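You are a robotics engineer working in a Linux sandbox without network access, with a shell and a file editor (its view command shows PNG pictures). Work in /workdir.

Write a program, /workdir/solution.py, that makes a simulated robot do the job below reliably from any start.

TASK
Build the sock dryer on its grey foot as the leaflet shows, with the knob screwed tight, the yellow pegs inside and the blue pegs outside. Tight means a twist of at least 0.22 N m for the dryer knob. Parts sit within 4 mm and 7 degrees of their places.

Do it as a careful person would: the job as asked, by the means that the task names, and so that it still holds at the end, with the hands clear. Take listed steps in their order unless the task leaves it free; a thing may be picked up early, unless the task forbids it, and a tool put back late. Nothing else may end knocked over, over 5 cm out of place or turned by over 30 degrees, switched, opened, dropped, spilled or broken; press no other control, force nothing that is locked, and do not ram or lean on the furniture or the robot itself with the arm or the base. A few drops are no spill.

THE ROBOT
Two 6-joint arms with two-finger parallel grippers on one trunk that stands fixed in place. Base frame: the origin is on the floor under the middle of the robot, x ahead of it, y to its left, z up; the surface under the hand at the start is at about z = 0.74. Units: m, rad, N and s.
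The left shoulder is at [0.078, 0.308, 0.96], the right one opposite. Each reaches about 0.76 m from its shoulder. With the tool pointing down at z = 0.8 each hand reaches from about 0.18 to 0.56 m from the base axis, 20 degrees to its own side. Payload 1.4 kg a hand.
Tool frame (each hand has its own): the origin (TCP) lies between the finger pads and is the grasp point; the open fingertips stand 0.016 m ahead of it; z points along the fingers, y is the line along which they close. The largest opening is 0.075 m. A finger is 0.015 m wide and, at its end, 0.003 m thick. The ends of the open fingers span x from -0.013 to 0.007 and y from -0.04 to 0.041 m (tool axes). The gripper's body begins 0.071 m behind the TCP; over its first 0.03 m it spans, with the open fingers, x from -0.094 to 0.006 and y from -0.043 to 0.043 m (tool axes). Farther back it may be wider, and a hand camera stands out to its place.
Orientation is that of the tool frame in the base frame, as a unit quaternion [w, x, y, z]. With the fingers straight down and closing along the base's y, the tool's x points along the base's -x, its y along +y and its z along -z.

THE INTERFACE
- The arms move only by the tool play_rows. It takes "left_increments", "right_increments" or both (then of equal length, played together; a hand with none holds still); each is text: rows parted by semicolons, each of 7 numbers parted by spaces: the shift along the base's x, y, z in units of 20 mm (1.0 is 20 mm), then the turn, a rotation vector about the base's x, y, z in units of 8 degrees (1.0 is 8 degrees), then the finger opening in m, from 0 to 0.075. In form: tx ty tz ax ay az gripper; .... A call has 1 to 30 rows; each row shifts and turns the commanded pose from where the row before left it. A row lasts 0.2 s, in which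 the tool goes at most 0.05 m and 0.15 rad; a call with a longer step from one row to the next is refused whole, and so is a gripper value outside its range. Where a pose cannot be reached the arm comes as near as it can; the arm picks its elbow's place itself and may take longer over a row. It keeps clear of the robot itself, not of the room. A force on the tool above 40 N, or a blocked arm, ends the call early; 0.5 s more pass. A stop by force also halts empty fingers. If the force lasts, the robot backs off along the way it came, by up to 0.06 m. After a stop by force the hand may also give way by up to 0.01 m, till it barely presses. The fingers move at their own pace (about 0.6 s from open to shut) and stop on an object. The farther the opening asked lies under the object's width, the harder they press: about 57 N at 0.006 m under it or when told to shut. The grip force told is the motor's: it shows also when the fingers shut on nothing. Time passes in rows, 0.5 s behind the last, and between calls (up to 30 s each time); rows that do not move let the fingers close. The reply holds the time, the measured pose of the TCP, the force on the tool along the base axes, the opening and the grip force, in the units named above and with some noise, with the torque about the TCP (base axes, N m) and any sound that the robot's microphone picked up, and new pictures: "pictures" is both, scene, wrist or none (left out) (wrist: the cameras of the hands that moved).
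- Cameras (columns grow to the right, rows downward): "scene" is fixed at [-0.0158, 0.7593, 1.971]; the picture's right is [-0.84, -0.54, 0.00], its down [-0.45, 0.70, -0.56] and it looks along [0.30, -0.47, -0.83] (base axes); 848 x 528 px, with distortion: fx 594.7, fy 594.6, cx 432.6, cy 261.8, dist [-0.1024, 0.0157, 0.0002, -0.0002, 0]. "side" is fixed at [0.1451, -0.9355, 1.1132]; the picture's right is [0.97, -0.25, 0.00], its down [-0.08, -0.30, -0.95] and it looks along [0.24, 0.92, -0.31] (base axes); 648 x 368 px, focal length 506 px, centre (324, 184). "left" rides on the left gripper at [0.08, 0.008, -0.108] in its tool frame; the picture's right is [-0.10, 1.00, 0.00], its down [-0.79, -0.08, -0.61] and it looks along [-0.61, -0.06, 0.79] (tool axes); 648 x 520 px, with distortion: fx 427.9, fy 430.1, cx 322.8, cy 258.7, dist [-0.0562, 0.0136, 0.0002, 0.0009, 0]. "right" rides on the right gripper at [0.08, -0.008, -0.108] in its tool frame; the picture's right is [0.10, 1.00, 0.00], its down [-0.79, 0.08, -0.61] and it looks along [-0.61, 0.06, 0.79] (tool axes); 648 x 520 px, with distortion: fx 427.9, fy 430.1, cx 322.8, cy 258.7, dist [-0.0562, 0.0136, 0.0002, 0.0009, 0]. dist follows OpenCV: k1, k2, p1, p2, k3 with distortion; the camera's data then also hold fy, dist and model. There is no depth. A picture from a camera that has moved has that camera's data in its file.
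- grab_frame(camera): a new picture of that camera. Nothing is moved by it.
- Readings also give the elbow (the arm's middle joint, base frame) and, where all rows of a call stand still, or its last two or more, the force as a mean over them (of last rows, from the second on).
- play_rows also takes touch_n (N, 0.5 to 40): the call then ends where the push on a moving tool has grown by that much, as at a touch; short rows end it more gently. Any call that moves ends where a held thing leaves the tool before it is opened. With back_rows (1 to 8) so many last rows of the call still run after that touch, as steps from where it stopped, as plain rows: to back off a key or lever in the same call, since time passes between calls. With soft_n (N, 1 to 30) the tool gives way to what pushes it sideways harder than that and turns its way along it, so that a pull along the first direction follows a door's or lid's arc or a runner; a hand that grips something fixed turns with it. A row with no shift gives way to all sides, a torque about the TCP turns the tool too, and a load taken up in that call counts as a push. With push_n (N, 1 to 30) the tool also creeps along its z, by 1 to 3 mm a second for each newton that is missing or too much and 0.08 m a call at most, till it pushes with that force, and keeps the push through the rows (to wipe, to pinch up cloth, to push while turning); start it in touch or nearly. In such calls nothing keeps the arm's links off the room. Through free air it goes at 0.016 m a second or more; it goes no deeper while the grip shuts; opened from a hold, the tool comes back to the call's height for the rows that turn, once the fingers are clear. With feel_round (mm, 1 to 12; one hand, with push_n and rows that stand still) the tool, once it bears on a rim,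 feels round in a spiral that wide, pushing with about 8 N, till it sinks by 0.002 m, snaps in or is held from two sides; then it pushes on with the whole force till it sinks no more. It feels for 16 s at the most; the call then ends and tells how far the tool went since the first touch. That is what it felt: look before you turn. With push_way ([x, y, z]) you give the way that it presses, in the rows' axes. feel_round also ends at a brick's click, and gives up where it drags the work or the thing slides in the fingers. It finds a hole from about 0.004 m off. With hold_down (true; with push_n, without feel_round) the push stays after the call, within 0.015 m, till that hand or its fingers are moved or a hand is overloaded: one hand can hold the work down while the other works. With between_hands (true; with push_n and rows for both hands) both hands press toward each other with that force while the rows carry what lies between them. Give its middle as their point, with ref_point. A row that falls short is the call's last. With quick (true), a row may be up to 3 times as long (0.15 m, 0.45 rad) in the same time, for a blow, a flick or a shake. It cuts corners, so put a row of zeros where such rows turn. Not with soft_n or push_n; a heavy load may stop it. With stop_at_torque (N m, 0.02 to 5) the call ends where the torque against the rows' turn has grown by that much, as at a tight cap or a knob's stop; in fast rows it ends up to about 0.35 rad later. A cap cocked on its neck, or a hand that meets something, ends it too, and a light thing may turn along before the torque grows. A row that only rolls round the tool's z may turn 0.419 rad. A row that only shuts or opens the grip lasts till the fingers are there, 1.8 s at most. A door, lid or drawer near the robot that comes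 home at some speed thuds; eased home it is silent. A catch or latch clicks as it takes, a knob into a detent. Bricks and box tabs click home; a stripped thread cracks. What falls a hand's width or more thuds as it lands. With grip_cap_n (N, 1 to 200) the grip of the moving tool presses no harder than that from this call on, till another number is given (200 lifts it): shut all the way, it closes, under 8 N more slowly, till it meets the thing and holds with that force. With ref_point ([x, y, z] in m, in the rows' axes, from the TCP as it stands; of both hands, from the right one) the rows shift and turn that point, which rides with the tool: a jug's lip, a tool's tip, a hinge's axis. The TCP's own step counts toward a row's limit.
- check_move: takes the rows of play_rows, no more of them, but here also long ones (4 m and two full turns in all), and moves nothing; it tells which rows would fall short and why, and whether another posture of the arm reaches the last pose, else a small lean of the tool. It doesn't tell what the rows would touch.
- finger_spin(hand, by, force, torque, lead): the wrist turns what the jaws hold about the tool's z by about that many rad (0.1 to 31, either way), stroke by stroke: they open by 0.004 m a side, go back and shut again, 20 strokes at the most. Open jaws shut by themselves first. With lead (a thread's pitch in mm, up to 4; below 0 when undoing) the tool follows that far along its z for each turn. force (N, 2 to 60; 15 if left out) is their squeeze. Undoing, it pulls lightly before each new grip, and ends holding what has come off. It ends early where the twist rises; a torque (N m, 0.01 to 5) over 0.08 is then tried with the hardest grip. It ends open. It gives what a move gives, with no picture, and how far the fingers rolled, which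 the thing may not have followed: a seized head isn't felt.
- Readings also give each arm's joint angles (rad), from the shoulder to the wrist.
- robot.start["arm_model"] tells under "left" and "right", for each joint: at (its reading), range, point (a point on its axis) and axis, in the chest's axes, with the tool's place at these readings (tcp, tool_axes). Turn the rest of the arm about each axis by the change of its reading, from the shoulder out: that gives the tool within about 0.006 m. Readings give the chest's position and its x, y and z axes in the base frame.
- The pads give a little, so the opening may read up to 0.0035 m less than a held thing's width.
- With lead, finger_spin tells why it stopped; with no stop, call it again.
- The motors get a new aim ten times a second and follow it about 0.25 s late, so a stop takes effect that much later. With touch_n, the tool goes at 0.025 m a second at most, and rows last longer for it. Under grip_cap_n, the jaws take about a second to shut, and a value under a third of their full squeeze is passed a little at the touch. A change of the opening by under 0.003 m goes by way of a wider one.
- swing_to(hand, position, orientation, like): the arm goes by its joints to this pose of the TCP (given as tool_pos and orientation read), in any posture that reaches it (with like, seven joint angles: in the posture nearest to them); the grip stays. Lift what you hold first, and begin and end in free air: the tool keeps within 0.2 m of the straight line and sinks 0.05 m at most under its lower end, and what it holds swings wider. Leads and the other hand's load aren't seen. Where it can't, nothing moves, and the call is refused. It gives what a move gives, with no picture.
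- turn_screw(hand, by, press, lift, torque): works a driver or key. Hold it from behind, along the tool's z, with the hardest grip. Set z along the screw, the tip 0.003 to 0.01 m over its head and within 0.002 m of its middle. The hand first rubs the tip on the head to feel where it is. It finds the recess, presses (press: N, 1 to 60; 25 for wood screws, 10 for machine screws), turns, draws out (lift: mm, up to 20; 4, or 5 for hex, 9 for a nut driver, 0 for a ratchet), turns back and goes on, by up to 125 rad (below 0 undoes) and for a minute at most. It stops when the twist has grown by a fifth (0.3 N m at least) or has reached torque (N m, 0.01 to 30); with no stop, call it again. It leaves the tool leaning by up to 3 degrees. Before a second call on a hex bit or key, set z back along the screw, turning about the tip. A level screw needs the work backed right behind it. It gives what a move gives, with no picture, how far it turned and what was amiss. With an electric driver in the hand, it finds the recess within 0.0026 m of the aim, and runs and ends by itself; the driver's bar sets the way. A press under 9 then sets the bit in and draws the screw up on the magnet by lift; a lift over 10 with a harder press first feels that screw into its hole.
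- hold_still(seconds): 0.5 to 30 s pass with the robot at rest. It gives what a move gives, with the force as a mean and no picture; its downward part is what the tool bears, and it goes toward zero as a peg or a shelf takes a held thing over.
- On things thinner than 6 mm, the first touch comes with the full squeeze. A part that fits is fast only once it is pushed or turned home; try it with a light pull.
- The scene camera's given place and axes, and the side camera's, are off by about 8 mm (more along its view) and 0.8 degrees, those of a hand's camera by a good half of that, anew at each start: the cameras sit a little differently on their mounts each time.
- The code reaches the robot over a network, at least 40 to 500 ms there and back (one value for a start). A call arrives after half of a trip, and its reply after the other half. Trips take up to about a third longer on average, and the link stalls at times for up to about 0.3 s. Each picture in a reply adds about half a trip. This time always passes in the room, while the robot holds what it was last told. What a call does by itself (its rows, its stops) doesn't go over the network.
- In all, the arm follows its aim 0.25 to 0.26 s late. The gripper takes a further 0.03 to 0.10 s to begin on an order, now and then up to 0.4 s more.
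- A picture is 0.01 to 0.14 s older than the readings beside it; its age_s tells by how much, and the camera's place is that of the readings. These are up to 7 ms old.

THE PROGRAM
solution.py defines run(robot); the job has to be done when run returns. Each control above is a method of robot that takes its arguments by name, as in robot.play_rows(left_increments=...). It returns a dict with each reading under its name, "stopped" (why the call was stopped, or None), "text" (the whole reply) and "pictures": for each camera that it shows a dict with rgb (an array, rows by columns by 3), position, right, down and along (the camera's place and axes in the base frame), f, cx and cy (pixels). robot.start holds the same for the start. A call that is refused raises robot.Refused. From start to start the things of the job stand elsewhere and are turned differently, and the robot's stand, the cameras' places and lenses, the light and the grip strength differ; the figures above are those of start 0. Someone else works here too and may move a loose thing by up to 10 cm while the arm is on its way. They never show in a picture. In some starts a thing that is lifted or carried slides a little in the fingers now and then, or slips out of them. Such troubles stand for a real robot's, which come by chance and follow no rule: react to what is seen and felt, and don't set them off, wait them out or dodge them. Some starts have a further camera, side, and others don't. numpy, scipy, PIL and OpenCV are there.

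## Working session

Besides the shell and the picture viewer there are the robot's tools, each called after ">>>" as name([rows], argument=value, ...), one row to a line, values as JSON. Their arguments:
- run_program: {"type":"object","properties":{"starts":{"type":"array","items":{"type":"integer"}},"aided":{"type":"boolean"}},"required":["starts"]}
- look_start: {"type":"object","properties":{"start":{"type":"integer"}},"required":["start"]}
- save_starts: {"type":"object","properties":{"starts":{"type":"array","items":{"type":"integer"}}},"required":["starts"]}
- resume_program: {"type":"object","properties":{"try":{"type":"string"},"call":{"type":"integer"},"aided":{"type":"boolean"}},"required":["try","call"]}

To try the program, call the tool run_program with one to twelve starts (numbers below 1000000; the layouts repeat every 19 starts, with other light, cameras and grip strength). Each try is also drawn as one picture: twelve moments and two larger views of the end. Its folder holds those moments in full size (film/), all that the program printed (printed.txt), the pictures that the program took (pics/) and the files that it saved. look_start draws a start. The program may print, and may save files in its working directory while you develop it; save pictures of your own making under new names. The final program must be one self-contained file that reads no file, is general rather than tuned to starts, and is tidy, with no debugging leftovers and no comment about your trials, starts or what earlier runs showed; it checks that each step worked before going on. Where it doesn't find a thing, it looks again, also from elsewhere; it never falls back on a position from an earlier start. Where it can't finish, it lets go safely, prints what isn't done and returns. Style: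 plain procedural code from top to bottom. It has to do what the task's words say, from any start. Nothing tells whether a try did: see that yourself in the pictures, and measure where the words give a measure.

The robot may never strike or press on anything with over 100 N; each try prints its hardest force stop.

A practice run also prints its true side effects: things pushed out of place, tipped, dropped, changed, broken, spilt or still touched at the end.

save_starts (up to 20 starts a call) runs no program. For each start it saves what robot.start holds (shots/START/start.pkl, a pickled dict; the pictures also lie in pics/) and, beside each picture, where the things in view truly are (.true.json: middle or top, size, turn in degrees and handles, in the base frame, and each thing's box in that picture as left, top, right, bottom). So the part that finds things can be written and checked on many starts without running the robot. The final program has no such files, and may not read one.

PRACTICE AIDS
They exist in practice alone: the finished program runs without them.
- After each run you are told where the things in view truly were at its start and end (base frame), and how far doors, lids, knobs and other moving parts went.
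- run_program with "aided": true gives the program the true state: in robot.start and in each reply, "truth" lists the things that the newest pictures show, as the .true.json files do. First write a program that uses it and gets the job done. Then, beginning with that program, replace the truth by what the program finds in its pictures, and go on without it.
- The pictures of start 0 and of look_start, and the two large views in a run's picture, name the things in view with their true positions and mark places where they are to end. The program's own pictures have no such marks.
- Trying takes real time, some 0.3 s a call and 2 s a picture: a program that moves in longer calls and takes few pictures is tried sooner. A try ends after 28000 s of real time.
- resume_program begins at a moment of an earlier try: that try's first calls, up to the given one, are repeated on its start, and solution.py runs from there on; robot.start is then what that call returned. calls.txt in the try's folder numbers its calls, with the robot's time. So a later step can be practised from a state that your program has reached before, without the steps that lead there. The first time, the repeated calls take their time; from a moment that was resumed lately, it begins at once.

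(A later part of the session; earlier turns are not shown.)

>>> run_program(starts=[118,119,120,121,122,123,124,125,126,127,128,129], aided=false)

```text
start 118: the program ran to its end; ended at 1292 s after 726 calls; force stops 0; side effects: none; picture: runs/026_start118/film.png
truly, at the start (base frame, m): dryer foot middle [0.4, 0.062, 0.766], turned -10.0 degrees; drip dish middle [0.265, 0.402, 0.753], turned -94.0 degrees; square post middle [0.516, 0.271, 0.855], turned -62.0 degrees; dryer hub middle [0.592, 0.373, 0.751], turned -64.0 degrees; dryer arm middle [0.256, -0.421, 0.749], turned -4.0 degrees; yellow sock peg middle [0.413, -0.113, 0.788], turned -75.0 degrees; blue sock peg middle [0.46, -0.101, 0.788], turned -75.0 degrees; dryer arm middle [0.227, -0.078, 0.749], turned 80.0 degrees; yellow sock peg middle [0.425, -0.158, 0.788], turned -75.0 degrees; blue sock peg middle [0.472, -0.145, 0.788], turned -75.0 degrees; dryer arm middle [0.292, -0.256, 0.759], turned -88.0 degrees; yellow sock peg middle [0.484, -0.189, 0.788], turned -75.0 degrees; blue sock peg middle [0.437, -0.202, 0.788], turned -75.0 degrees; dryer arm middle [0.304, -0.118, 0.749], turned 71.0 degrees; yellow sock peg middle [0.496, -0.234, 0.788], turned -75.0 degrees; blue sock peg middle [0.449, -0.246, 0.788], turned -75.0 degrees
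truly, at the end (base frame, m): dryer foot middle [0.291, 0.025, 0.766], turned -1.0 degrees; drip dish middle [0.291, 0.025, 0.771], turned -93.0 degrees; square post middle [0.291, 0.025, 0.865], turned -91.0 degrees; dryer hub middle [0.291, 0.025, 0.944], turned -92.0 degrees; dryer arm middle [0.226, 0.03, 0.95], turned 174.0 degrees; yellow sock peg middle [0.291, -0.037, 0.945], turned -90.0 degrees; blue sock peg middle [0.289, 0.126, 0.945], turned -88.0 degrees; dryer arm middle [0.357, 0.023, 0.95], turned -1.0 degrees; yellow sock peg middle [0.229, 0.03, 0.945], turned -5.0 degrees; blue sock peg middle [0.291, -0.077, 0.945], turned -90.0 degrees; dryer arm middle [0.291, -0.041, 0.95], turned -89.0 degrees; yellow sock peg middle [0.353, 0.023, 0.945], turned -1.0 degrees; blue sock peg middle [0.394, 0.022, 0.945], turned -1.0 degrees; dryer arm middle [0.29, 0.09, 0.95], turned 92.0 degrees; yellow sock peg middle [0.29, 0.087, 0.945], turned 89.0 degrees; blue sock peg middle [0.19, 0.034, 0.945], turned -4.0 degrees
The sock dryer is built.

start 119: the program ran to its end; ended at 1340 s after 690 calls; force stops 0; side effects: none; picture: runs/026_start119/film.png
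truly, at the start (base frame, m): dryer foot middle [0.344, 0.152, 0.766], turned -94.0 degrees; drip dish middle [0.331, 0.475, 0.753], turned -88.0 degrees; square post middle [0.534, 0.363, 0.855], turned -94.0 degrees; dryer hub middle [0.531, 0.488, 0.751], turned -86.0 degrees; dryer arm middle [0.204, 0.209, 0.749], turned 15.0 degrees; yellow sock peg middle [0.434, -0.032, 0.788], turned -102.0 degrees; blue sock peg middle [0.481, -0.042, 0.788], turned -102.0 degrees; dryer arm middle [0.23, -0.041, 0.749], turned 16.0 degrees; yellow sock peg middle [0.425, -0.077, 0.788], turned -102.0 degrees; blue sock peg middle [0.472, -0.087, 0.788], turned -102.0 degrees; dryer arm middle [0.26, -0.171, 0.759], turned -104.0 degrees; yellow sock peg middle [0.462, -0.132, 0.788], turned -102.0 degrees; blue sock peg middle [0.415, -0.123, 0.788], turned -102.0 degrees; dryer arm middle [0.307, -0.183, 0.759], turned -104.0 degrees; yellow sock peg middle [0.453, -0.177, 0.788], turned -102.0 degrees; blue sock peg middle [0.406, -0.168, 0.788], turned -102.0 degrees
truly, at the end (base frame, m): dryer foot middle [0.296, 0.049, 0.766], turned -91.0 degrees; drip dish middle [0.296, 0.049, 0.771], turned -86.0 degrees; square post middle [0.296, 0.049, 0.865], turned -91.0 degrees; dryer hub middle [0.296, 0.049, 0.944], turned 178.0 degrees; dryer arm middle [0.23, 0.051, 0.95], turned 178.0 degrees; yellow sock peg middle [0.358, 0.047, 0.945], turned 179.0 degrees; blue sock peg middle [0.296, 0.151, 0.945], turned -92.0 degrees; dryer arm middle [0.296, 0.114, 0.95], turned 90.0 degrees; yellow sock peg middle [0.295, -0.013, 0.945], turned -92.0 degrees; blue sock peg middle [0.398, 0.046, 0.945], turned 179.0 degrees; dryer arm middle [0.362, 0.047, 0.95],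 turned -1.0 degrees; yellow sock peg middle [0.297, 0.111, 0.945], turned -90.0 degrees; blue sock peg middle [0.294, -0.054, 0.945], turned -92.0 degrees; dryer arm middle [0.294, -0.017, 0.95], turned -91.0 degrees; yellow sock peg middle [0.234, 0.051, 0.945], turned -2.0 degrees; blue sock peg middle [0.194, 0.052, 0.945], turned -2.0 degrees
trying again: the arm3 sits otherwise in the fingers than thought
trying again: out of reach
The sock dryer is built.

start 120: the program ran to its end; ended at 1357 s after 719 calls; force stops 0; side effects: none; picture: runs/026_start120/film.png
truly, at the start (base frame, m): dryer foot middle [0.449, -0.027, 0.766], turned 22.0 degrees; drip dish middle [0.324, 0.256, 0.753], turned -98.0 degrees; square post middle [0.544, 0.136, 0.855], turned -109.0 degrees; dryer hub middle [0.636, 0.315, 0.751], turned -88.0 degrees; dryer arm middle [0.221, -0.367, 0.759], turned -84.0 degrees; yellow sock peg middle [0.51, -0.214, 0.788], turned -103.0 degrees; blue sock peg middle [0.557, -0.225, 0.788], turned -103.0 degrees; dryer arm middle [0.236, -0.154, 0.749], turned 60.0 degrees; yellow sock peg middle [0.499, -0.259, 0.788], turned -103.0 degrees; blue sock peg middle [0.546, -0.27, 0.788], turned -103.0 degrees; dryer arm middle [0.298, -0.492, 0.749], turned 34.0 degrees; yellow sock peg middle [0.536, -0.315, 0.788], turned -103.0 degrees; blue sock peg middle [0.489, -0.304, 0.788], turned -103.0 degrees; dryer arm middle [0.406, -0.227, 0.746], turned 89.0 degrees; yellow sock peg middle [0.525, -0.36, 0.788], turned -103.0 degrees; blue sock peg middle [0.478, -0.349, 0.788], turned -103.0 degrees
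truly, at the end (base frame, m): dryer foot middle [0.29, 0.025, 0.766], turned -2.0 degrees; drip dish middle [0.29, 0.025, 0.771], turned -100.0 degrees; square post middle [0.289, 0.025, 0.865], turned 178.0 degrees; dryer hub middle [0.289, 0.025, 0.944], turned -92.0 degrees; dryer arm middle [0.286, -0.041, 0.95], turned -92.0 degrees; yellow sock peg middle [0.287, -0.037, 0.945], turned -93.0 degrees; blue sock peg middle [0.391, 0.021, 0.945], turned 0.0 degrees; dryer arm middle [0.29, 0.09, 0.95], turned 90.0 degrees; yellow sock peg middle [0.227, 0.025, 0.945], turned 1.0 degrees; blue sock peg middle [0.187, 0.025, 0.945], turned 0.0 degrees; dryer arm middle [0.224, 0.025, 0.95], turned -180.0 degrees; yellow sock peg middle [0.29, 0.087, 0.945], turned -91.0 degrees; blue sock peg middle [0.285, -0.077, 0.945], turned -92.0 degrees; dryer arm middle [0.355, 0.023, 0.95], turned -2.0 degrees; yellow sock peg middle [0.352, 0.023, 0.945], turned -2.0 degrees; blue sock peg middle [0.291, 0.127, 0.945], turned -90.0 degrees
The sock dryer is built.

start 121: the program ran to its end; ended at 1220 s after 719 calls; force stops 0; side effects: none; picture: runs/026_start121/film.png
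truly, at the start (base frame, m): dryer foot middle [0.321, 0.173, 0.766], turned 94.0 degrees; drip dish middle [0.35, 0.502, 0.753], turned -94.0 degrees; square post middle [0.552, 0.388, 0.855], turned -75.0 degrees; dryer hub middle [0.589, 0.485, 0.751], turned 103.0 degrees; dryer arm middle [0.223, -0.163, 0.759], turned -99.0 degrees; yellow sock peg middle [0.467, -0.1, 0.788], turned -95.0 degrees; blue sock peg middle [0.515, -0.104, 0.788], turned -95.0 degrees; dryer arm middle [0.516, 0.085, 0.749], turned 171.0 degrees; yellow sock peg middle [0.463, -0.146, 0.788], turned -95.0 degrees; blue sock peg middle [0.51, -0.15, 0.788], turned -95.0 degrees; dryer arm middle [0.485, -0.007, 0.749], turned 9.0 degrees; yellow sock peg middle [0.506, -0.196, 0.788], turned -95.0 degrees; blue sock peg middle [0.459, -0.192, 0.788], turned -95.0 degrees; dryer arm middle [0.667, -0.194, 0.746], turned -76.0 degrees; yellow sock peg middle [0.502, -0.242, 0.788], turned -95.0 degrees; blue sock peg middle [0.454, -0.237, 0.788], turned -95.0 degrees
truly, at the end (base frame, m): dryer foot middle [0.293, 0.03, 0.766], turned 93.0 degrees; drip dish middle [0.293, 0.03, 0.771], turned -91.0 degrees; square post middle [0.293, 0.03, 0.865], turned -87.0 degrees; dryer hub middle [0.293, 0.03, 0.944], turned 2.0 degrees; dryer arm middle [0.295, -0.036, 0.95], turned -88.0 degrees; yellow sock peg middle [0.291, 0.092, 0.945], turned -88.0 degrees; blue sock peg middle [0.296, -0.073, 0.945], turned -87.0 degrees; dryer arm middle [0.359, 0.031, 0.95], turned 2.0 degrees; yellow sock peg middle [0.295, -0.033, 0.945], turned -89.0 degrees; blue sock peg middle [0.29, 0.132, 0.945], turned -89.0 degrees; dryer arm middle [0.228, 0.025, 0.95], turned -175.0 degrees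; yellow sock peg middle [0.231, 0.026, 0.945], turned 4.0 degrees; blue sock peg middle [0.191, 0.022, 0.945], turned 2.0 degrees; dryer arm middle [0.291, 0.095, 0.95], turned 92.0 degrees; yellow sock peg middle [0.355, 0.031, 0.945], turned 2.0 degrees; blue sock peg middle [0.396, 0.032, 0.945], turned -178.0 degrees
trying again: the dish is not where it was
The sock dryer is built.

start 122: the program ran to its end; ended at 1549 s after 755 calls; force stops 0; side effects: none; picture: runs/026_start122/film.png
truly, at the start (base frame, m): dryer foot middle [0.482, 0.017, 0.766], turned -179.0 degrees; drip dish middle [0.318, 0.243, 0.753], turned -87.0 degrees; square post middle [0.508, 0.193, 0.855], turned -96.0 degrees; dryer hub middle [0.499, 0.308, 0.751], turned -114.0 degrees; dryer arm middle [0.245, 0.013, 0.749], turned -109.0 degrees; yellow sock peg middle [0.451, -0.2, 0.788], turned -77.0 degrees; blue sock peg middle [0.498, -0.19, 0.788], turned -77.0 degrees; dryer arm middle [0.267, -0.32, 0.759], turned -99.0 degrees; yellow sock peg middle [0.461, -0.245, 0.788], turned -77.0 degrees; blue sock peg middle [0.508, -0.235, 0.788], turned -77.0 degrees; dryer arm middle [0.315, -0.328, 0.759], turned -99.0 degrees; yellow sock peg middle [0.518, -0.279, 0.788], turned -77.0 degrees; blue sock peg middle [0.471, -0.29, 0.788], turned -77.0 degrees; dryer arm middle [0.338, -0.008, 0.749], turned -61.0 degrees; yellow sock peg middle [0.528, -0.324, 0.788], turned -77.0 degrees; blue sock peg middle [0.481, -0.335, 0.788], turned -77.0 degrees
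truly, at the end (base frame, m): dryer foot middle [0.297, 0.024, 0.766], turned -178.0 degrees; drip dish middle [0.296, 0.023, 0.771], turned -84.0 degrees; square post middle [0.297, 0.024, 0.865], turned -179.0 degrees; dryer hub middle [0.297, 0.024, 0.944], turned -179.0 degrees; dryer arm middle [0.363, 0.024, 0.95], turned 1.0 degrees; yellow sock peg middle [0.235, 0.026, 0.945], turned -3.0 degrees; blue sock peg middle [0.195, 0.029, 0.945], turned -2.0 degrees; dryer arm middle [0.232, 0.027, 0.95], turned 177.0 degrees; yellow sock peg middle [0.296, -0.038, 0.945], turned 90.0 degrees; blue sock peg middle [0.295, -0.078, 0.945], turned -90.0 degrees; dryer arm middle [0.296, -0.042, 0.95], turned -91.0 degrees; yellow sock peg middle [0.359, 0.025, 0.945], turned 0.0 degrees; blue sock peg middle [0.291, 0.125, 0.945], turned 95.0 degrees; dryer arm middle [0.294, 0.089, 0.95], turned 94.0 degrees; yellow sock peg middle [0.294, 0.086, 0.945], turned 91.0 degrees; blue sock peg middle [0.399, 0.025, 0.945], turned 1.0 degrees
The sock dryer is built.

start 123: the program ran to its end; ended at 1587 s after 697 calls; force stops 0; side effects: none; picture: runs/026_start123/film.png
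truly, at the start (base frame, m): dryer foot middle [0.276, 0.086, 0.766], turned 171.0 degrees; drip dish middle [0.264, 0.32, 0.753], turned -93.0 degrees; square post middle [0.481, 0.202, 0.855], turned -103.0 degrees; dryer hub middle [0.456, 0.297, 0.751], turned -116.0 degrees; dryer arm middle [0.502, -0.099, 0.749], turned 75.0 degrees; yellow sock peg middle [0.394, -0.254, 0.788], turned -85.0 degrees; blue sock peg middle [0.442, -0.25, 0.788], turned -85.0 degrees; dryer arm middle [0.202, -0.388, 0.749], turned -35.0 degrees; yellow sock peg middle [0.398, -0.3, 0.788], turned -85.0 degrees; blue sock peg middle [0.446, -0.296, 0.788], turned -85.0 degrees; dryer arm middle [0.257, -0.254, 0.759], turned -96.0 degrees; yellow sock peg middle [0.449, -0.342, 0.788], turned -85.0 degrees; blue sock peg middle [0.402, -0.346, 0.788], turned -85.0 degrees; dryer arm middle [0.36, -0.127, 0.749], turned -176.0 degrees; yellow sock peg middle [0.453, -0.388, 0.788], turned -85.0 degrees; blue sock peg middle [0.405, -0.392, 0.788], turned -85.0 degrees
truly, at the end (base frame, m): dryer foot middle [0.287, 0.032, 0.766], turned 178.0 degrees; drip dish middle [0.287, 0.033, 0.771], turned -7.0 degrees; square post middle [0.287, 0.032, 0.865], turned 177.0 degrees; dryer hub middle [0.287, 0.032, 0.944], turned 177.0 degrees; dryer arm middle [0.29, 0.098, 0.95], turned 87.0 degrees; yellow sock peg middle [0.226, 0.038, 0.945], turned -5.0 degrees; blue sock peg middle [0.185, 0.043, 0.945], turned -7.0 degrees; dryer arm middle [0.353, 0.029, 0.95], turned -2.0 degrees; yellow sock peg middle [0.349, 0.03, 0.945], turned -4.0 degrees; blue sock peg middle [0.281, -0.069, 0.945], turned -93.0 degrees; dryer arm middle [0.283, -0.033, 0.95], turned -93.0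 degrees; yellow sock peg middle [0.29, 0.094, 0.945], turned 88.0 degrees; blue sock peg middle [0.292, 0.135, 0.945], turned 87.0 degrees; dryer arm middle [0.222, 0.039, 0.95], turned 173.0 degrees; yellow sock peg middle [0.283, -0.029, 0.945], turned 88.0 degrees; blue sock peg middle [0.389, 0.027, 0.945], turned -1.0 degrees
The sock dryer is built.

start 124: the program ran to its end; ended at 2086 s after 857 calls; force stops 0; side effects: none; picture: runs/026_start124/film.png
truly, at the start (base frame, m): dryer foot middle [0.335, -0.021, 0.766], turned 6.0 degrees; drip dish middle [0.26, 0.358, 0.753], turned -91.0 degrees; square post middle [0.463, 0.349, 0.855], turned -79.0 degrees; dryer hub middle [0.408, 0.154, 0.751], turned 66.0 degrees; dryer arm middle [0.298, -0.417, 0.749], turned -68.0 degrees; yellow sock peg middle [0.431, -0.16, 0.788], turned -90.0 degrees; blue sock peg middle [0.479, -0.16, 0.788], turned -90.0 degrees; dryer arm middle [0.216, -0.181, 0.759], turned -80.0 degrees; yellow sock peg middle [0.431, -0.206, 0.788], turned -90.0 degrees; blue sock peg middle [0.479, -0.206, 0.788], turned -90.0 degrees; dryer arm middle [0.264, -0.173, 0.759], turned -80.0 degrees; yellow sock peg middle [0.479, -0.252, 0.788], turned -90.0 degrees; blue sock peg middle [0.431, -0.252, 0.788], turned -90.0 degrees; dryer arm middle [0.342, -0.303, 0.749], turned 111.0 degrees; yellow sock peg middle [0.479, -0.298, 0.788], turned -90.0 degrees; blue sock peg middle [0.431, -0.298, 0.788], turned -90.0 degrees
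truly, at the end (base frame, m): dryer foot middle [0.291, 0.016, 0.766], turned 1.0 degrees; drip dish middle [0.291, 0.016, 0.771], turned -92.0 degrees; square post middle [0.291, 0.016, 0.865], turned 2.0 degrees; dryer hub middle [0.291, 0.016, 0.944], turned 90.0 degrees; dryer arm middle [0.294, 0.081, 0.95], turned 86.0 degrees; yellow sock peg middle [0.353, 0.017, 0.945], turned -180.0 degrees; blue sock peg middle [0.393, 0.017, 0.945], turned 180.0 degrees; dryer arm middle [0.356, 0.017, 0.95], turned 1.0 degrees; yellow sock peg middle [0.294, -0.046, 0.945], turned -88.0 degrees; blue sock peg middle [0.297, 0.117, 0.945], turned -93.0 degrees; dryer arm middle [0.294, -0.05, 0.95], turned -86.0 degrees; yellow sock peg middle [0.294, 0.077, 0.945], turned -91.0 degrees; blue sock peg middle [0.189, 0.015, 0.945], turned 0.0 degrees; dryer arm middle [0.225, 0.016, 0.95], turned -180.0 degrees; yellow sock peg middle [0.229, 0.016, 0.945], turned 0.0 degrees; blue sock peg middle [0.297, -0.086, 0.945], turned -86.0 degrees
trying again: the place of the post is not where it was
trying again: cannot see the foot
trying again: cannot see the foot
trying again: cannot see the foot
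not found so far: post
trying again: the post is not where it was
not found so far: post
trying again: no post at hand
trying again: no post at hand
trying again: the post lies otherwise than thought
trying again: the post lies otherwise than thought
trying again: the hub is not where it was
trying again: could not grip the hub
trying again: could not grip the hub
trying again: could not grip the hub
trying again: the arm2 is not where it was
trying again: the knob is not where it was
The sock dryer is built.

start 125: the program ran to its end; ended at 1378 s after 774 calls; force stops 0; side effects: none; picture: runs/026_start125/film.png
truly, at the start (base frame, m): dryer foot middle [0.43, 0.008, 0.766], turned 93.0 degrees; drip dish middle [0.266, 0.265, 0.753], turned -88.0 degrees; square post middle [0.487, 0.196, 0.855], turned -102.0 degrees; dryer hub middle [0.244, 0.085, 0.751], turned 32.0 degrees; dryer arm middle [0.181, -0.346, 0.759], turned -90.0 degrees; yellow sock peg middle [0.455, -0.303, 0.788], turned -96.0 degrees; blue sock peg middle [0.503, -0.309, 0.788], turned -96.0 degrees; dryer arm middle [0.339, -0.475, 0.746], turned -134.0 degrees; yellow sock peg middle [0.45, -0.349, 0.788], turned -96.0 degrees; blue sock peg middle [0.498, -0.354, 0.788], turned -96.0 degrees; dryer arm middle [0.255, -0.221, 0.749], turned 35.0 degrees; yellow sock peg middle [0.493, -0.4, 0.788], turned -96.0 degrees; blue sock peg middle [0.445, -0.395, 0.788], turned -96.0 degrees; dryer arm middle [0.392, -0.165, 0.749], turned -99.0 degrees; yellow sock peg middle [0.488, -0.446, 0.788], turned -96.0 degrees; blue sock peg middle [0.44, -0.441, 0.788], turned -96.0 degrees
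truly, at the end (base frame, m): dryer foot middle [0.288, 0.023, 0.766], turned 92.0 degrees; drip dish middle [0.288, 0.022, 0.771], turned -85.0 degrees; square post middle [0.288, 0.022, 0.865], turned -88.0 degrees; dryer hub middle [0.288, 0.022, 0.944], turned 91.0 degrees; dryer arm middle [0.353, 0.02, 0.95], turned -3.0 degrees; yellow sock peg middle [0.226, 0.021, 0.945], turned 1.0 degrees; blue sock peg middle [0.186, 0.02, 0.945], turned 1.0 degrees; dryer arm middle [0.288, -0.043, 0.95], turned -90.0 degrees; yellow sock peg middle [0.288, -0.04, 0.945], turned 90.0 degrees; blue sock peg middle [0.288, -0.08, 0.945], turned -88.0 degrees; dryer arm middle [0.222, 0.021, 0.95], turned -179.0 degrees; yellow sock peg middle [0.288, 0.084, 0.945], turned 91.0 degrees; blue sock peg middle [0.39, 0.018, 0.945], turned -1.0 degrees; dryer arm middle [0.288, 0.088, 0.95], turned 90.0 degrees; yellow sock peg middle [0.349, 0.02, 0.945], turned -3.0 degrees; blue sock peg middle [0.288, 0.124, 0.945], turned 92.0 degrees
trying again: the arm3 is not where it was
The sock dryer is built.

start 126: the program ran to its end; ended at 1240 s after 694 calls; force stops 0; side effects: none; picture: runs/026_start126/film.png
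truly, at the start (base frame, m): dryer foot middle [0.284, 0.062, 0.766], turned -38.0 degrees; drip dish middle [0.293, 0.362, 0.753], turned -92.0 degrees; square post middle [0.477, 0.25, 0.855], turned -97.0 degrees; dryer hub middle [0.46, 0.471, 0.751], turned 93.0 degrees; dryer arm middle [0.211, -0.099, 0.749], turned -177.0 degrees; yellow sock peg middle [0.437, -0.18, 0.788], turned -93.0 degrees; blue sock peg middle [0.485, -0.183, 0.788], turned -93.0 degrees; dryer arm middle [0.427, -0.446, 0.749], turned 101.0 degrees; yellow sock peg middle [0.434, -0.226, 0.788], turned -93.0 degrees; blue sock peg middle [0.482, -0.228, 0.788], turned -93.0 degrees; dryer arm middle [0.314, -0.3, 0.759], turned -92.0 degrees; yellow sock peg middle [0.48, -0.274, 0.788], turned -93.0 degrees; blue sock peg middle [0.432, -0.272, 0.788], turned -93.0 degrees; dryer arm middle [0.461, -0.114, 0.749], turned 7.0 degrees; yellow sock peg middle [0.477, -0.32, 0.788], turned -93.0 degrees; blue sock peg middle [0.429, -0.317, 0.788], turned -93.0 degrees
truly, at the end (base frame, m): dryer foot middle [0.286, 0.02, 0.766], turned -5.0 degrees; drip dish middle [0.286, 0.02, 0.771], turned -18.0 degrees; square post middle [0.286, 0.02, 0.865], turned 175.0 degrees; dryer hub middle [0.285, 0.019, 0.944], turned -5.0 degrees; dryer arm middle [0.351, 0.015, 0.95], turned -3.0 degrees; yellow sock peg middle [0.282, -0.042, 0.945], turned -92.0 degrees; blue sock peg middle [0.296, 0.121, 0.945], turned -95.0 degrees; dryer arm middle [0.292, 0.085, 0.95], turned 84.0 degrees; yellow sock peg middle [0.292, 0.082, 0.945], turned -95.0 degrees; blue sock peg middle [0.387, 0.012, 0.945], turned -4.0 degrees; dryer arm middle [0.282, -0.046, 0.95], turned -92.0 degrees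; yellow sock peg middle [0.348, 0.015, 0.945], turned -3.0 degrees; blue sock peg middle [0.281, -0.083, 0.945], turned -94.0 degrees; dryer arm middle [0.22, 0.025, 0.95], turned 175.0 degrees; yellow sock peg middle [0.224, 0.025, 0.945], turned -5.0 degrees; blue sock peg middle [0.184, 0.028, 0.945], turned -4.0 degrees
trying again: could not grip the arm0
trying again: the arm2 lies otherwise than thought
The sock dryer is built.

start 127: the program ran to its end; ended at 2060 s after 633 calls; force stops 0; side effects: none; picture: runs/026_start127/film.png
truly, at the start (base frame, m): dryer foot middle [0.385, 0.147, 0.766], turned 41.0 degrees; drip dish middle [0.389, 0.435, 0.753], turned -97.0 degrees; square post middle [0.58, 0.392, 0.855], turned -83.0 degrees; dryer hub middle [0.68, 0.53, 0.751], turned 62.0 degrees; dryer arm middle [0.285, -0.212, 0.759], turned -101.0 degrees; yellow sock peg middle [0.527, -0.155, 0.788], turned -88.0 degrees; blue sock peg middle [0.574, -0.153, 0.788], turned -88.0 degrees; dryer arm middle [0.433, -0.032, 0.749], turned 177.0 degrees; yellow sock peg middle [0.528, -0.201, 0.788], turned -88.0 degrees; blue sock peg middle [0.576, -0.199, 0.788], turned -88.0 degrees; dryer arm middle [0.379, -0.23, 0.759], turned -101.0 degrees; yellow sock peg middle [0.577, -0.245, 0.788], turned -88.0 degrees; blue sock peg middle [0.529, -0.247, 0.788], turned -88.0 degrees; dryer arm middle [0.427, -0.238, 0.759], turned -101.0 degrees; yellow sock peg middle [0.579, -0.291, 0.788], turned -88.0 degrees; blue sock peg middle [0.531, -0.293, 0.788], turned -88.0 degrees
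truly, at the end (base frame, m): dryer foot middle [0.306, 0.027, 0.766], turned 0.0 degrees; drip dish middle [0.306, 0.027, 0.771], turned -97.0 degrees; square post middle [0.305, 0.027, 0.865], turned 180.0 degrees; dryer hub middle [0.304, 0.028, 0.944], turned 0.0 degrees; dryer arm middle [0.494, 0.099, 0.749], turned -105.0 degrees; yellow sock peg middle [0.527, -0.155, 0.788], turned -88.0 degrees; blue sock peg middle [0.574, -0.153, 0.788], turned -88.0 degrees; dryer arm middle [0.304, 0.093, 0.949], turned 90.0 degrees; yellow sock peg middle [0.528, -0.201, 0.788], turned -88.0 degrees; blue sock peg middle [0.576, -0.199, 0.788], turned -88.0 degrees; dryer arm middle [0.303, -0.038, 0.949], turned -90.0 degrees; yellow sock peg middle [0.577, -0.245, 0.788], turned -88.0 degrees; blue sock peg middle [0.529, -0.247, 0.788], turned -88.0 degrees; dryer arm middle [0.238, 0.028, 0.946], turned 180.0 degrees; yellow sock peg middle [0.579, -0.291, 0.788], turned -88.0 degrees; blue sock peg middle [0.531, -0.293, 0.788], turned -88.0 degrees
trying again: the dish is not where it was
trying again: could not grip the dish
trying again: cannot see the dish in the fingers
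trying again: cannot see the post in the fingers
trying again: cannot see the post in the fingers
trying again: cannot see the post in the fingers
trying again: cannot see the post in the fingers
trying again: the post sits otherwise in the fingers than thought
trying again: could not grip the hub
trying again: the place of the arm2 is not where it was
trying again: the place of the arm2 is not where it was
trying again: the place of the arm2 is not where it was
trying again: the place of the arm2 is not where it was
trying again: the arm2 is not where it was
trying again: could not grip the arm2
trying again: cannot see the arm2 in the fingers
trying again: cannot see the arm2 in the fingers
trying again: cannot see the arm2 in the fingers
trying again: could not grip the arm2
trying again: cannot see the arm2 in the fingers
trying again: cannot see the arm2 in the fingers
trying again: cannot see the arm2 in the fingers
trying again: the arm2 is not where it was
trying again: the arm2 is not where it was
trying again: the arm2 is not where it was
trying again: the arm2 is not where it was
trying again: the arm2 lies otherwise than thought
trying again: the arm2 is not where it was
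trying again: could not grip the arm2
trying again: the arm2 is not where it was
trying again: the arm2 lies otherwise than thought
not found so far: arm
trying again: the arm2 is not where it was
trying again: no arm at hand
trying again: the arm2 is not where it was
not found so far: arm
trying again: the arm2 is not where it was
Not done: arm 4, knob 1, tightening the knob, yellow 1, yellow 2, yellow 3, yellow 4, blue 1, blue 2, blue 3, blue 4, the last look

start 128: the program ran to its end; ended at 1224 s after 696 calls; force stops 0; side effects: none; picture: runs/026_start128/film.png
truly, at the start (base frame, m): dryer foot middle [0.336, 0.098, 0.766], turned -158.0 degrees; drip dish middle [0.267, 0.354, 0.753], turned -89.0 degrees; square post middle [0.462, 0.257, 0.855], turned -102.0 degrees; dryer hub middle [0.442, 0.423, 0.751], turned 31.0 degrees; dryer arm middle [0.249, -0.079, 0.749], turned 6.0 degrees; yellow sock peg middle [0.391, -0.178, 0.788], turned -90.0 degrees; blue sock peg middle [0.439, -0.178, 0.788], turned -90.0 degrees; dryer arm middle [0.203, -0.266, 0.759], turned -95.0 degrees; yellow sock peg middle [0.391, -0.224, 0.788], turned -90.0 degrees; blue sock peg middle [0.439, -0.224, 0.788], turned -90.0 degrees; dryer arm middle [0.486, -0.071, 0.749], turned 5.0 degrees; yellow sock peg middle [0.439, -0.27, 0.788], turned -90.0 degrees; blue sock peg middle [0.391, -0.27, 0.788], turned -90.0 degrees; dryer arm middle [0.603, -0.347, 0.749], turned 135.0 degrees; yellow sock peg middle [0.439, -0.316, 0.788], turned -90.0 degrees; blue sock peg middle [0.391, -0.316, 0.788], turned -90.0 degrees
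truly, at the end (base frame, m): dryer foot middle [0.286, 0.027, 0.766], turned 179.0 degrees; drip dish middle [0.285, 0.027, 0.771], turned -92.0 degrees; square post middle [0.286, 0.027, 0.865], turned -91.0 degrees; dryer hub middle [0.286, 0.027, 0.944], turned -92.0 degrees; dryer arm middle [0.283, -0.039, 0.95], turned -93.0 degrees; yellow sock peg middle [0.289, 0.089, 0.945], turned -94.0 degrees; blue sock peg middle [0.292, 0.129, 0.945], turned -92.0 degrees; dryer arm middle [0.352, 0.026, 0.95], turned 0.0 degrees; yellow sock peg middle [0.224, 0.03, 0.945], turned -3.0 degrees; blue sock peg middle [0.184, 0.031, 0.945], turned -2.0 degrees; dryer arm middle [0.22, 0.03, 0.95], turned 178.0 degrees; yellow sock peg middle [0.348, 0.027, 0.945], turned -1.0 degrees; blue sock peg middle [0.281, -0.075, 0.945], turned -93.0 degrees; dryer arm middle [0.29, 0.092, 0.95], turned 86.0 degrees; yellow sock peg middle [0.283, -0.035, 0.945], turned 87.0 degrees; blue sock peg middle [0.388, 0.027, 0.945], turned 1.0 degrees
trying again: the arm1 is not where it was
The sock dryer is built.

start 129: the program ran to its end; ended at 2084 s after 934 calls; force stops 0; side effects: none; picture: runs/026_start129/film.png
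truly, at the start (base frame, m): dryer foot middle [0.456, -0.092, 0.766], turned 89.0 degrees; drip dish middle [0.282, 0.287, 0.753], turned -94.0 degrees; square post middle [0.476, 0.22, 0.855], turned -97.0 degrees; dryer hub middle [0.275, 0.073, 0.751], turned 13.0 degrees; dryer arm middle [0.341, -0.083, 0.749], turned -93.0 degrees; yellow sock peg middle [0.421, -0.239, 0.788], turned -88.0 degrees; blue sock peg middle [0.469, -0.237, 0.788], turned -88.0 degrees; dryer arm middle [0.188, -0.051, 0.749], turned -65.0 degrees; yellow sock peg middle [0.423, -0.285, 0.788], turned -88.0 degrees; blue sock peg middle [0.471, -0.283, 0.788], turned -88.0 degrees; dryer arm middle [0.547, -0.423, 0.749], turned 33.0 degrees; yellow sock peg middle [0.473, -0.329, 0.788], turned -88.0 degrees; blue sock peg middle [0.425, -0.331, 0.788], turned -88.0 degrees; dryer arm middle [0.317, -0.465, 0.749], turned -149.0 degrees; yellow sock peg middle [0.474, -0.375, 0.788], turned -88.0 degrees; blue sock peg middle [0.427, -0.377, 0.788], turned -88.0 degrees
truly, at the end (base frame, m): dryer foot middle [0.29, 0.018, 0.766], turned 85.0 degrees; drip dish middle [0.29, 0.018, 0.771], turned -100.0 degrees; square post middle [0.29, 0.018, 0.865], turned -95.0 degrees; dryer hub middle [0.29, 0.018, 0.944], turned -5.0 degrees; dryer arm middle [0.284, -0.047, 0.95], turned -95.0 degrees; yellow sock peg middle [0.228, 0.023, 0.945], turned -5.0 degrees; blue sock peg middle [0.188, 0.026, 0.945], turned -6.0 degrees; dryer arm middle [0.225, 0.023, 0.95], turned 175.0 degrees; yellow sock peg middle [0.352, 0.011, 0.945], turned -6.0 degrees; blue sock peg middle [0.391, 0.005, 0.945], turned -7.0 degrees; dryer arm middle [0.294, 0.083, 0.95], turned 87.0 degrees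; yellow sock peg middle [0.293, 0.08, 0.945], turned 86.0 degrees; blue sock peg middle [0.281, -0.084, 0.945], turned 87.0 degrees; dryer arm middle [0.355, 0.01, 0.95], turned -7.0 degrees; yellow sock peg middle [0.285, -0.044, 0.945], turned 85.0 degrees; blue sock peg middle [0.291, -0.112, 0.769], turned -91.0 degrees
trying again: the arm1 sits otherwise in the fingers than thought
not found so far: blue
trying again: the blue3 was not seen in its place
trying again: no blue at hand
The sock dryer is built.
```

View /workdir/runs/026_start129/film.png

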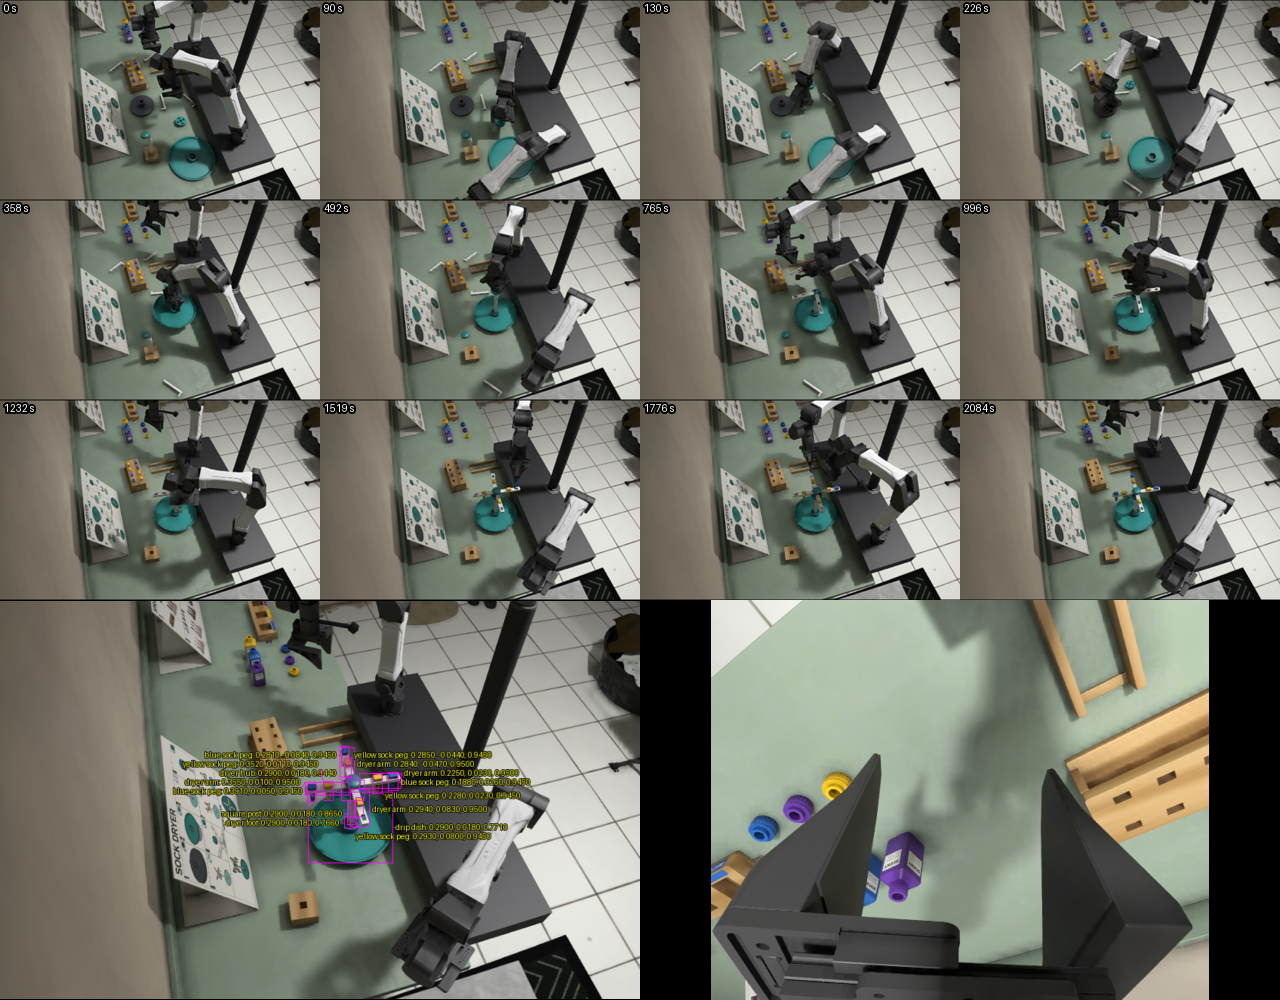

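```bash
cd /workdir; cat src/80_job.py | sed -n 170,344p; ls runs/026_start129/pics | grep png | tail -50 | tr '\n' ' '
```

```text
# ---------------------------------------------------------------- the job

ORDER = ('dish', 'post', 'hub', 'arm', 'knob', 'yellow', 'blue')


def holder():
    return next((hand for hand in SIDE if HANDS[hand]['holds']), None)


def fetch(kind):
    """Takes up the part of this kind that is easiest to fit."""
    loose = [name for name in names_of(kind) if PARTS[name]['state'] == 'loose']
    if not loose:
        look_for_lost()
        raise Trouble('no %s at hand' % kind)
    goals = goals_for(kind)
    cost, hand, number, _, name = min([(*plan_direct(name, goals), name) for name in loose], key=lambda p: p[0])
    for other in loose if cost > 3.5 else []:
        plans = (cost, hand, number, name), (*plan_hand_over(other, goals), other)
        cost, hand, number, name = min(plans, key=lambda p: p[0])
        if np.isfinite(cost):
            break
    if hand is None:
        return move_aside(loose[STATE['random'].integers(len(loose))])
    print('take', name, hand, '%.1f' % cost)  # DEBUG
    take_up(hand, name, number)


def check_seat(pic, name):
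    """Makes sure by sight that a part which has been let go sits in its place."""
    part = PARTS[name]
    height = lowest_seen(pic, name, SEATED[part['kind']])
    if np.isinf(height):
        part['state'] = 'loose'
        find_dryer()
        lose(name)
        look_for_lost()
        raise Trouble('the %s was not seen in its place' % name)
    if height > SEATED[part['kind']]:
        part.update(state='loose', T=part['T'] @ shift(UP * height))
        raise Trouble('the %s is not home' % name)


def fit_one(kind):
    """Fits one more part of this kind, going on from whatever a hand holds."""
    if holder() and PARTS[HANDS[holder()]['holds']]['kind'] != kind:
        return put_away(holder())
    if not holder():
        return fetch(kind)
    hand = holder()
    place = choose_place(hand)
    if place is None:
        hand = hand_over(hand, goals_for(kind))
        place = choose_place(hand)
    if place is None:
        raise Trouble('cannot reach the place of the ' + kind)
    on, seat = place
    name = HANDS[hand]['holds']
    put_in(hand, on, seat)
    PARTS[name]['place'] = place
    let_go(hand, 'fitted', on)
    set_pose(name, PARTS[on]['T'] @ seat)
    check_seat(take_picture(hand), name)


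def inspect():
    """A last look at the finished dryer; a peg that has left its place is fitted again."""
    pic = find_dryer()
    for name in fitted('yellow') + fitted('blue'):
        check_seat(pic, name)
    for hand in SIDE:
        park(hand)
    STATE['inspected'] = True


# ---------------------------------------------------------------- when something goes wrong

def back_off(hand):
    """Draws a hand out of a tight place: up or back, or sideways if only the robot is near."""
    H = HANDS[hand]
    place, H['place'] = H['place'], None
    if H['holds'] and place:
        draw_out(hand, *place)
    if not H['holds'] and H['opening'] == 0 and H['width'] > 0.004:
        relax(hand, H['width'] + 0.01)
    for _ in range(4):
        if travel_gap(hand, H['q']) < 0.006:
            now = tool(hand)
            ways = [UP * 0.025] + [-0.03 * now[:3, 2]] * (not H['holds'])
            if clearance(present_balls(hand, H['q']), room=ROOM[:1]) > 0.006 and not HANDS[OTHER[hand]]['holds']:
                ways += list(0.025 * turns(8)[:, :3, 0])
            q = joints_for(hand, shift(np.array(ways)[:, None] * [[0.3], [0.6], [1]]) @ now)
            gaps = np.where(slack(q).min(1) > 0, travel_gap(hand, np.nan_to_num(q)).mean(1), -1)
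            if gaps.max() > travel_gap(hand, H['q']) - 0.001:
                slide_to(hand, shift(ways[gaps.argmax()]) @ now, 0.008, free=False)


def recover(troubles):
    """After a trouble: the hands back off, what is lost is looked for, and a grip that keeps failing is given up."""
    slipped = [H for hand, H in HANDS.items() if has_slipped(hand)]
    for H in slipped:
        lose(H['holds'])
        H['holds'] = None
    for hand in sorted(SIDE, key=lambda h: bool(HANDS[h]['holds'])):
        back_off(hand)
    if slipped:
        look_for_lost()
    for hand in free_hands() if troubles > 1 else []:
        park(hand)
    if holder() and troubles % 4 == 0:
        put_away(holder())


def attempt_to(action, *arguments, tries=1):
    """Runs an action till it goes through; tells whether it did."""
    for _ in range(tries):
        try:
            action(*arguments)
            return True
        except Exception as trouble:
            print('trying again:', trouble)
            if not isinstance(trouble, Trouble): print(traceback.format_exc())  # DEBUG
    return False


def lower_and_open(hand):
    """The last resort for a held thing: it goes straight down till it touches something, and is let go there."""
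    fall = (load_balls(HANDS[hand]['holds'], PARTS[HANDS[hand]['holds']]['T'])[0][:, 2] - TABLE).min()
    follow({hand: straight(hand, shift(-UP * fall) @ tool(hand))[1:]}, free=False, touch_n=6)
    let_go(hand, 'loose')


def withdraw():
    """Leaves both hands empty and clear of everything."""
    attempt_to(recover, 1, tries=2)
    for hand in SIDE:
        if HANDS[hand]['holds']:
            attempt_to(lambda: HANDS[hand]['holds'] and put_away(hand), tries=3) or attempt_to(lower_and_open, hand)
    for hand in [*SIDE, *SIDE]:
        attempt_to(park, hand)


# ---------------------------------------------------------------- the whole job

def open_steps():
    """The steps of the leaflet that are still open, in their order: name, function, arguments."""
    steps = [] if STATE.get('room_made') else [('the foot', make_room)]
    for kind in ORDER:
        steps += [('%s %d' % (kind, k + 1), fit_one, kind) for k in range(len(fitted(kind)), WANTED[kind])]
        if kind == 'knob' and 'twist' not in PARTS.get('knob', {}):
            steps.append(('tightening the knob', tighten))
    return steps + ([] if STATE.get('inspected') else [('the last look', inspect)])


def build():
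    """Works on the open steps in their order, till none is left or one of them keeps failing."""
    rounds, troubles = {}, {}
    while open_steps():
        name, *step = open_steps()[0]
        rounds[name] = rounds.get(name, 0) + 1
        if rounds[name] > 48 or troubles.get(name, 0) > 19:
            return
        if not attempt_to(*step):
            troubles[name] = troubles.get(name, 0) + 1
            attempt_to(recover, troubles[name], tries=3)


def run(robot):
    set_up(robot)
    if attempt_to(survey, robot):
        build()
    withdraw()
    left = [step[0] for step in open_steps()]
    print('Not done: ' + ', '.join(left) if left else 'The sock dryer is built.')
816_right.png 818_left.png 827_right.png 830_right.png 832_left.png 834_left.png 844_right.png 847_right.png 848_left.png 854_right.png 858_right.png 862_right.png 866_right.png 868_left.png 870_left.png 880_right.png 884_right.png 887_right.png 889_left.png 891_right.png 893_left.png 894_right.png 896_right.png 899_right.png 901_right.png 903_left.png 906_right.png 909_right.png 911_left.png 913_right.png 915_right.png 917_right.png 919_right.png 921_left.png 923_left.png 926_right.png 935_right.png 939_right.png 941_right.png 958_right.png 962_right.png 965_right.png 971_right.png 973_right.png 975_right.png 984_right.png 988_right.png 990_right.png 992_right.png 994_right.png 
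```

```bash
cd /workdir/runs/026_start129/pics && ls *.png | sort -n | tail -75 | head -30 | tr '\n' ' '; python /workdir/sheet.py /workdir/v/a.png 6 0.36 $(ls *.png | sort -n | tail -72 | head -36); python /workdir/sheet.py /workdir/v/b.png 6 0.36 $(ls *.png | sort -n | tail -36); cat /workdir/sheet.py
```

```text
678_right.png 680_right.png 697_right.png 699_left.png 712_right.png 716_right.png 719_right.png 727_right.png 731_right.png 733_right.png 744_right.png 748_right.png 751_right.png 754_right.png 759_right.png 763_right.png 765_right.png 772_right.png 776_right.png 780_right.png 785_right.png 788_right.png 790_right.png 806_right.png 810_right.png 816_right.png 818_left.png 827_right.png 830_right.png 832_left.png import cv2,numpy as np,glob,sys
# usage: sheet.py out cols scale files...
out,cols,sc=sys.argv[1],int(sys.argv[2]),float(sys.argv[3])
ims=[]
for f in sys.argv[4:]:
    im=cv2.imread(f)
    if im.shape[:2]==(520,648): im=im[::-1,::-1].copy()
    im=cv2.resize(im,None,fx=sc,fy=sc,interpolation=cv2.INTER_AREA if sc<1 else cv2.INTER_CUBIC)
    cv2.putText(im,f.split('/')[-1][:-4],(5,15),0,0.5,(0,255,255),1); ims.append(im)
H=max(i.shape[0] for i in ims);W=max(i.shape[1] for i in ims)
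ims=[cv2.copyMakeBorder(i,0,H-i.shape[0],0,W-i.shape[1],0) for i in ims]
while len(ims)%cols: ims.append(ims[0]*0)
cv2.imwrite(out,np.vstack([np.hstack(ims[i:i+cols]) for i in range(0,len(ims),cols)]))
```

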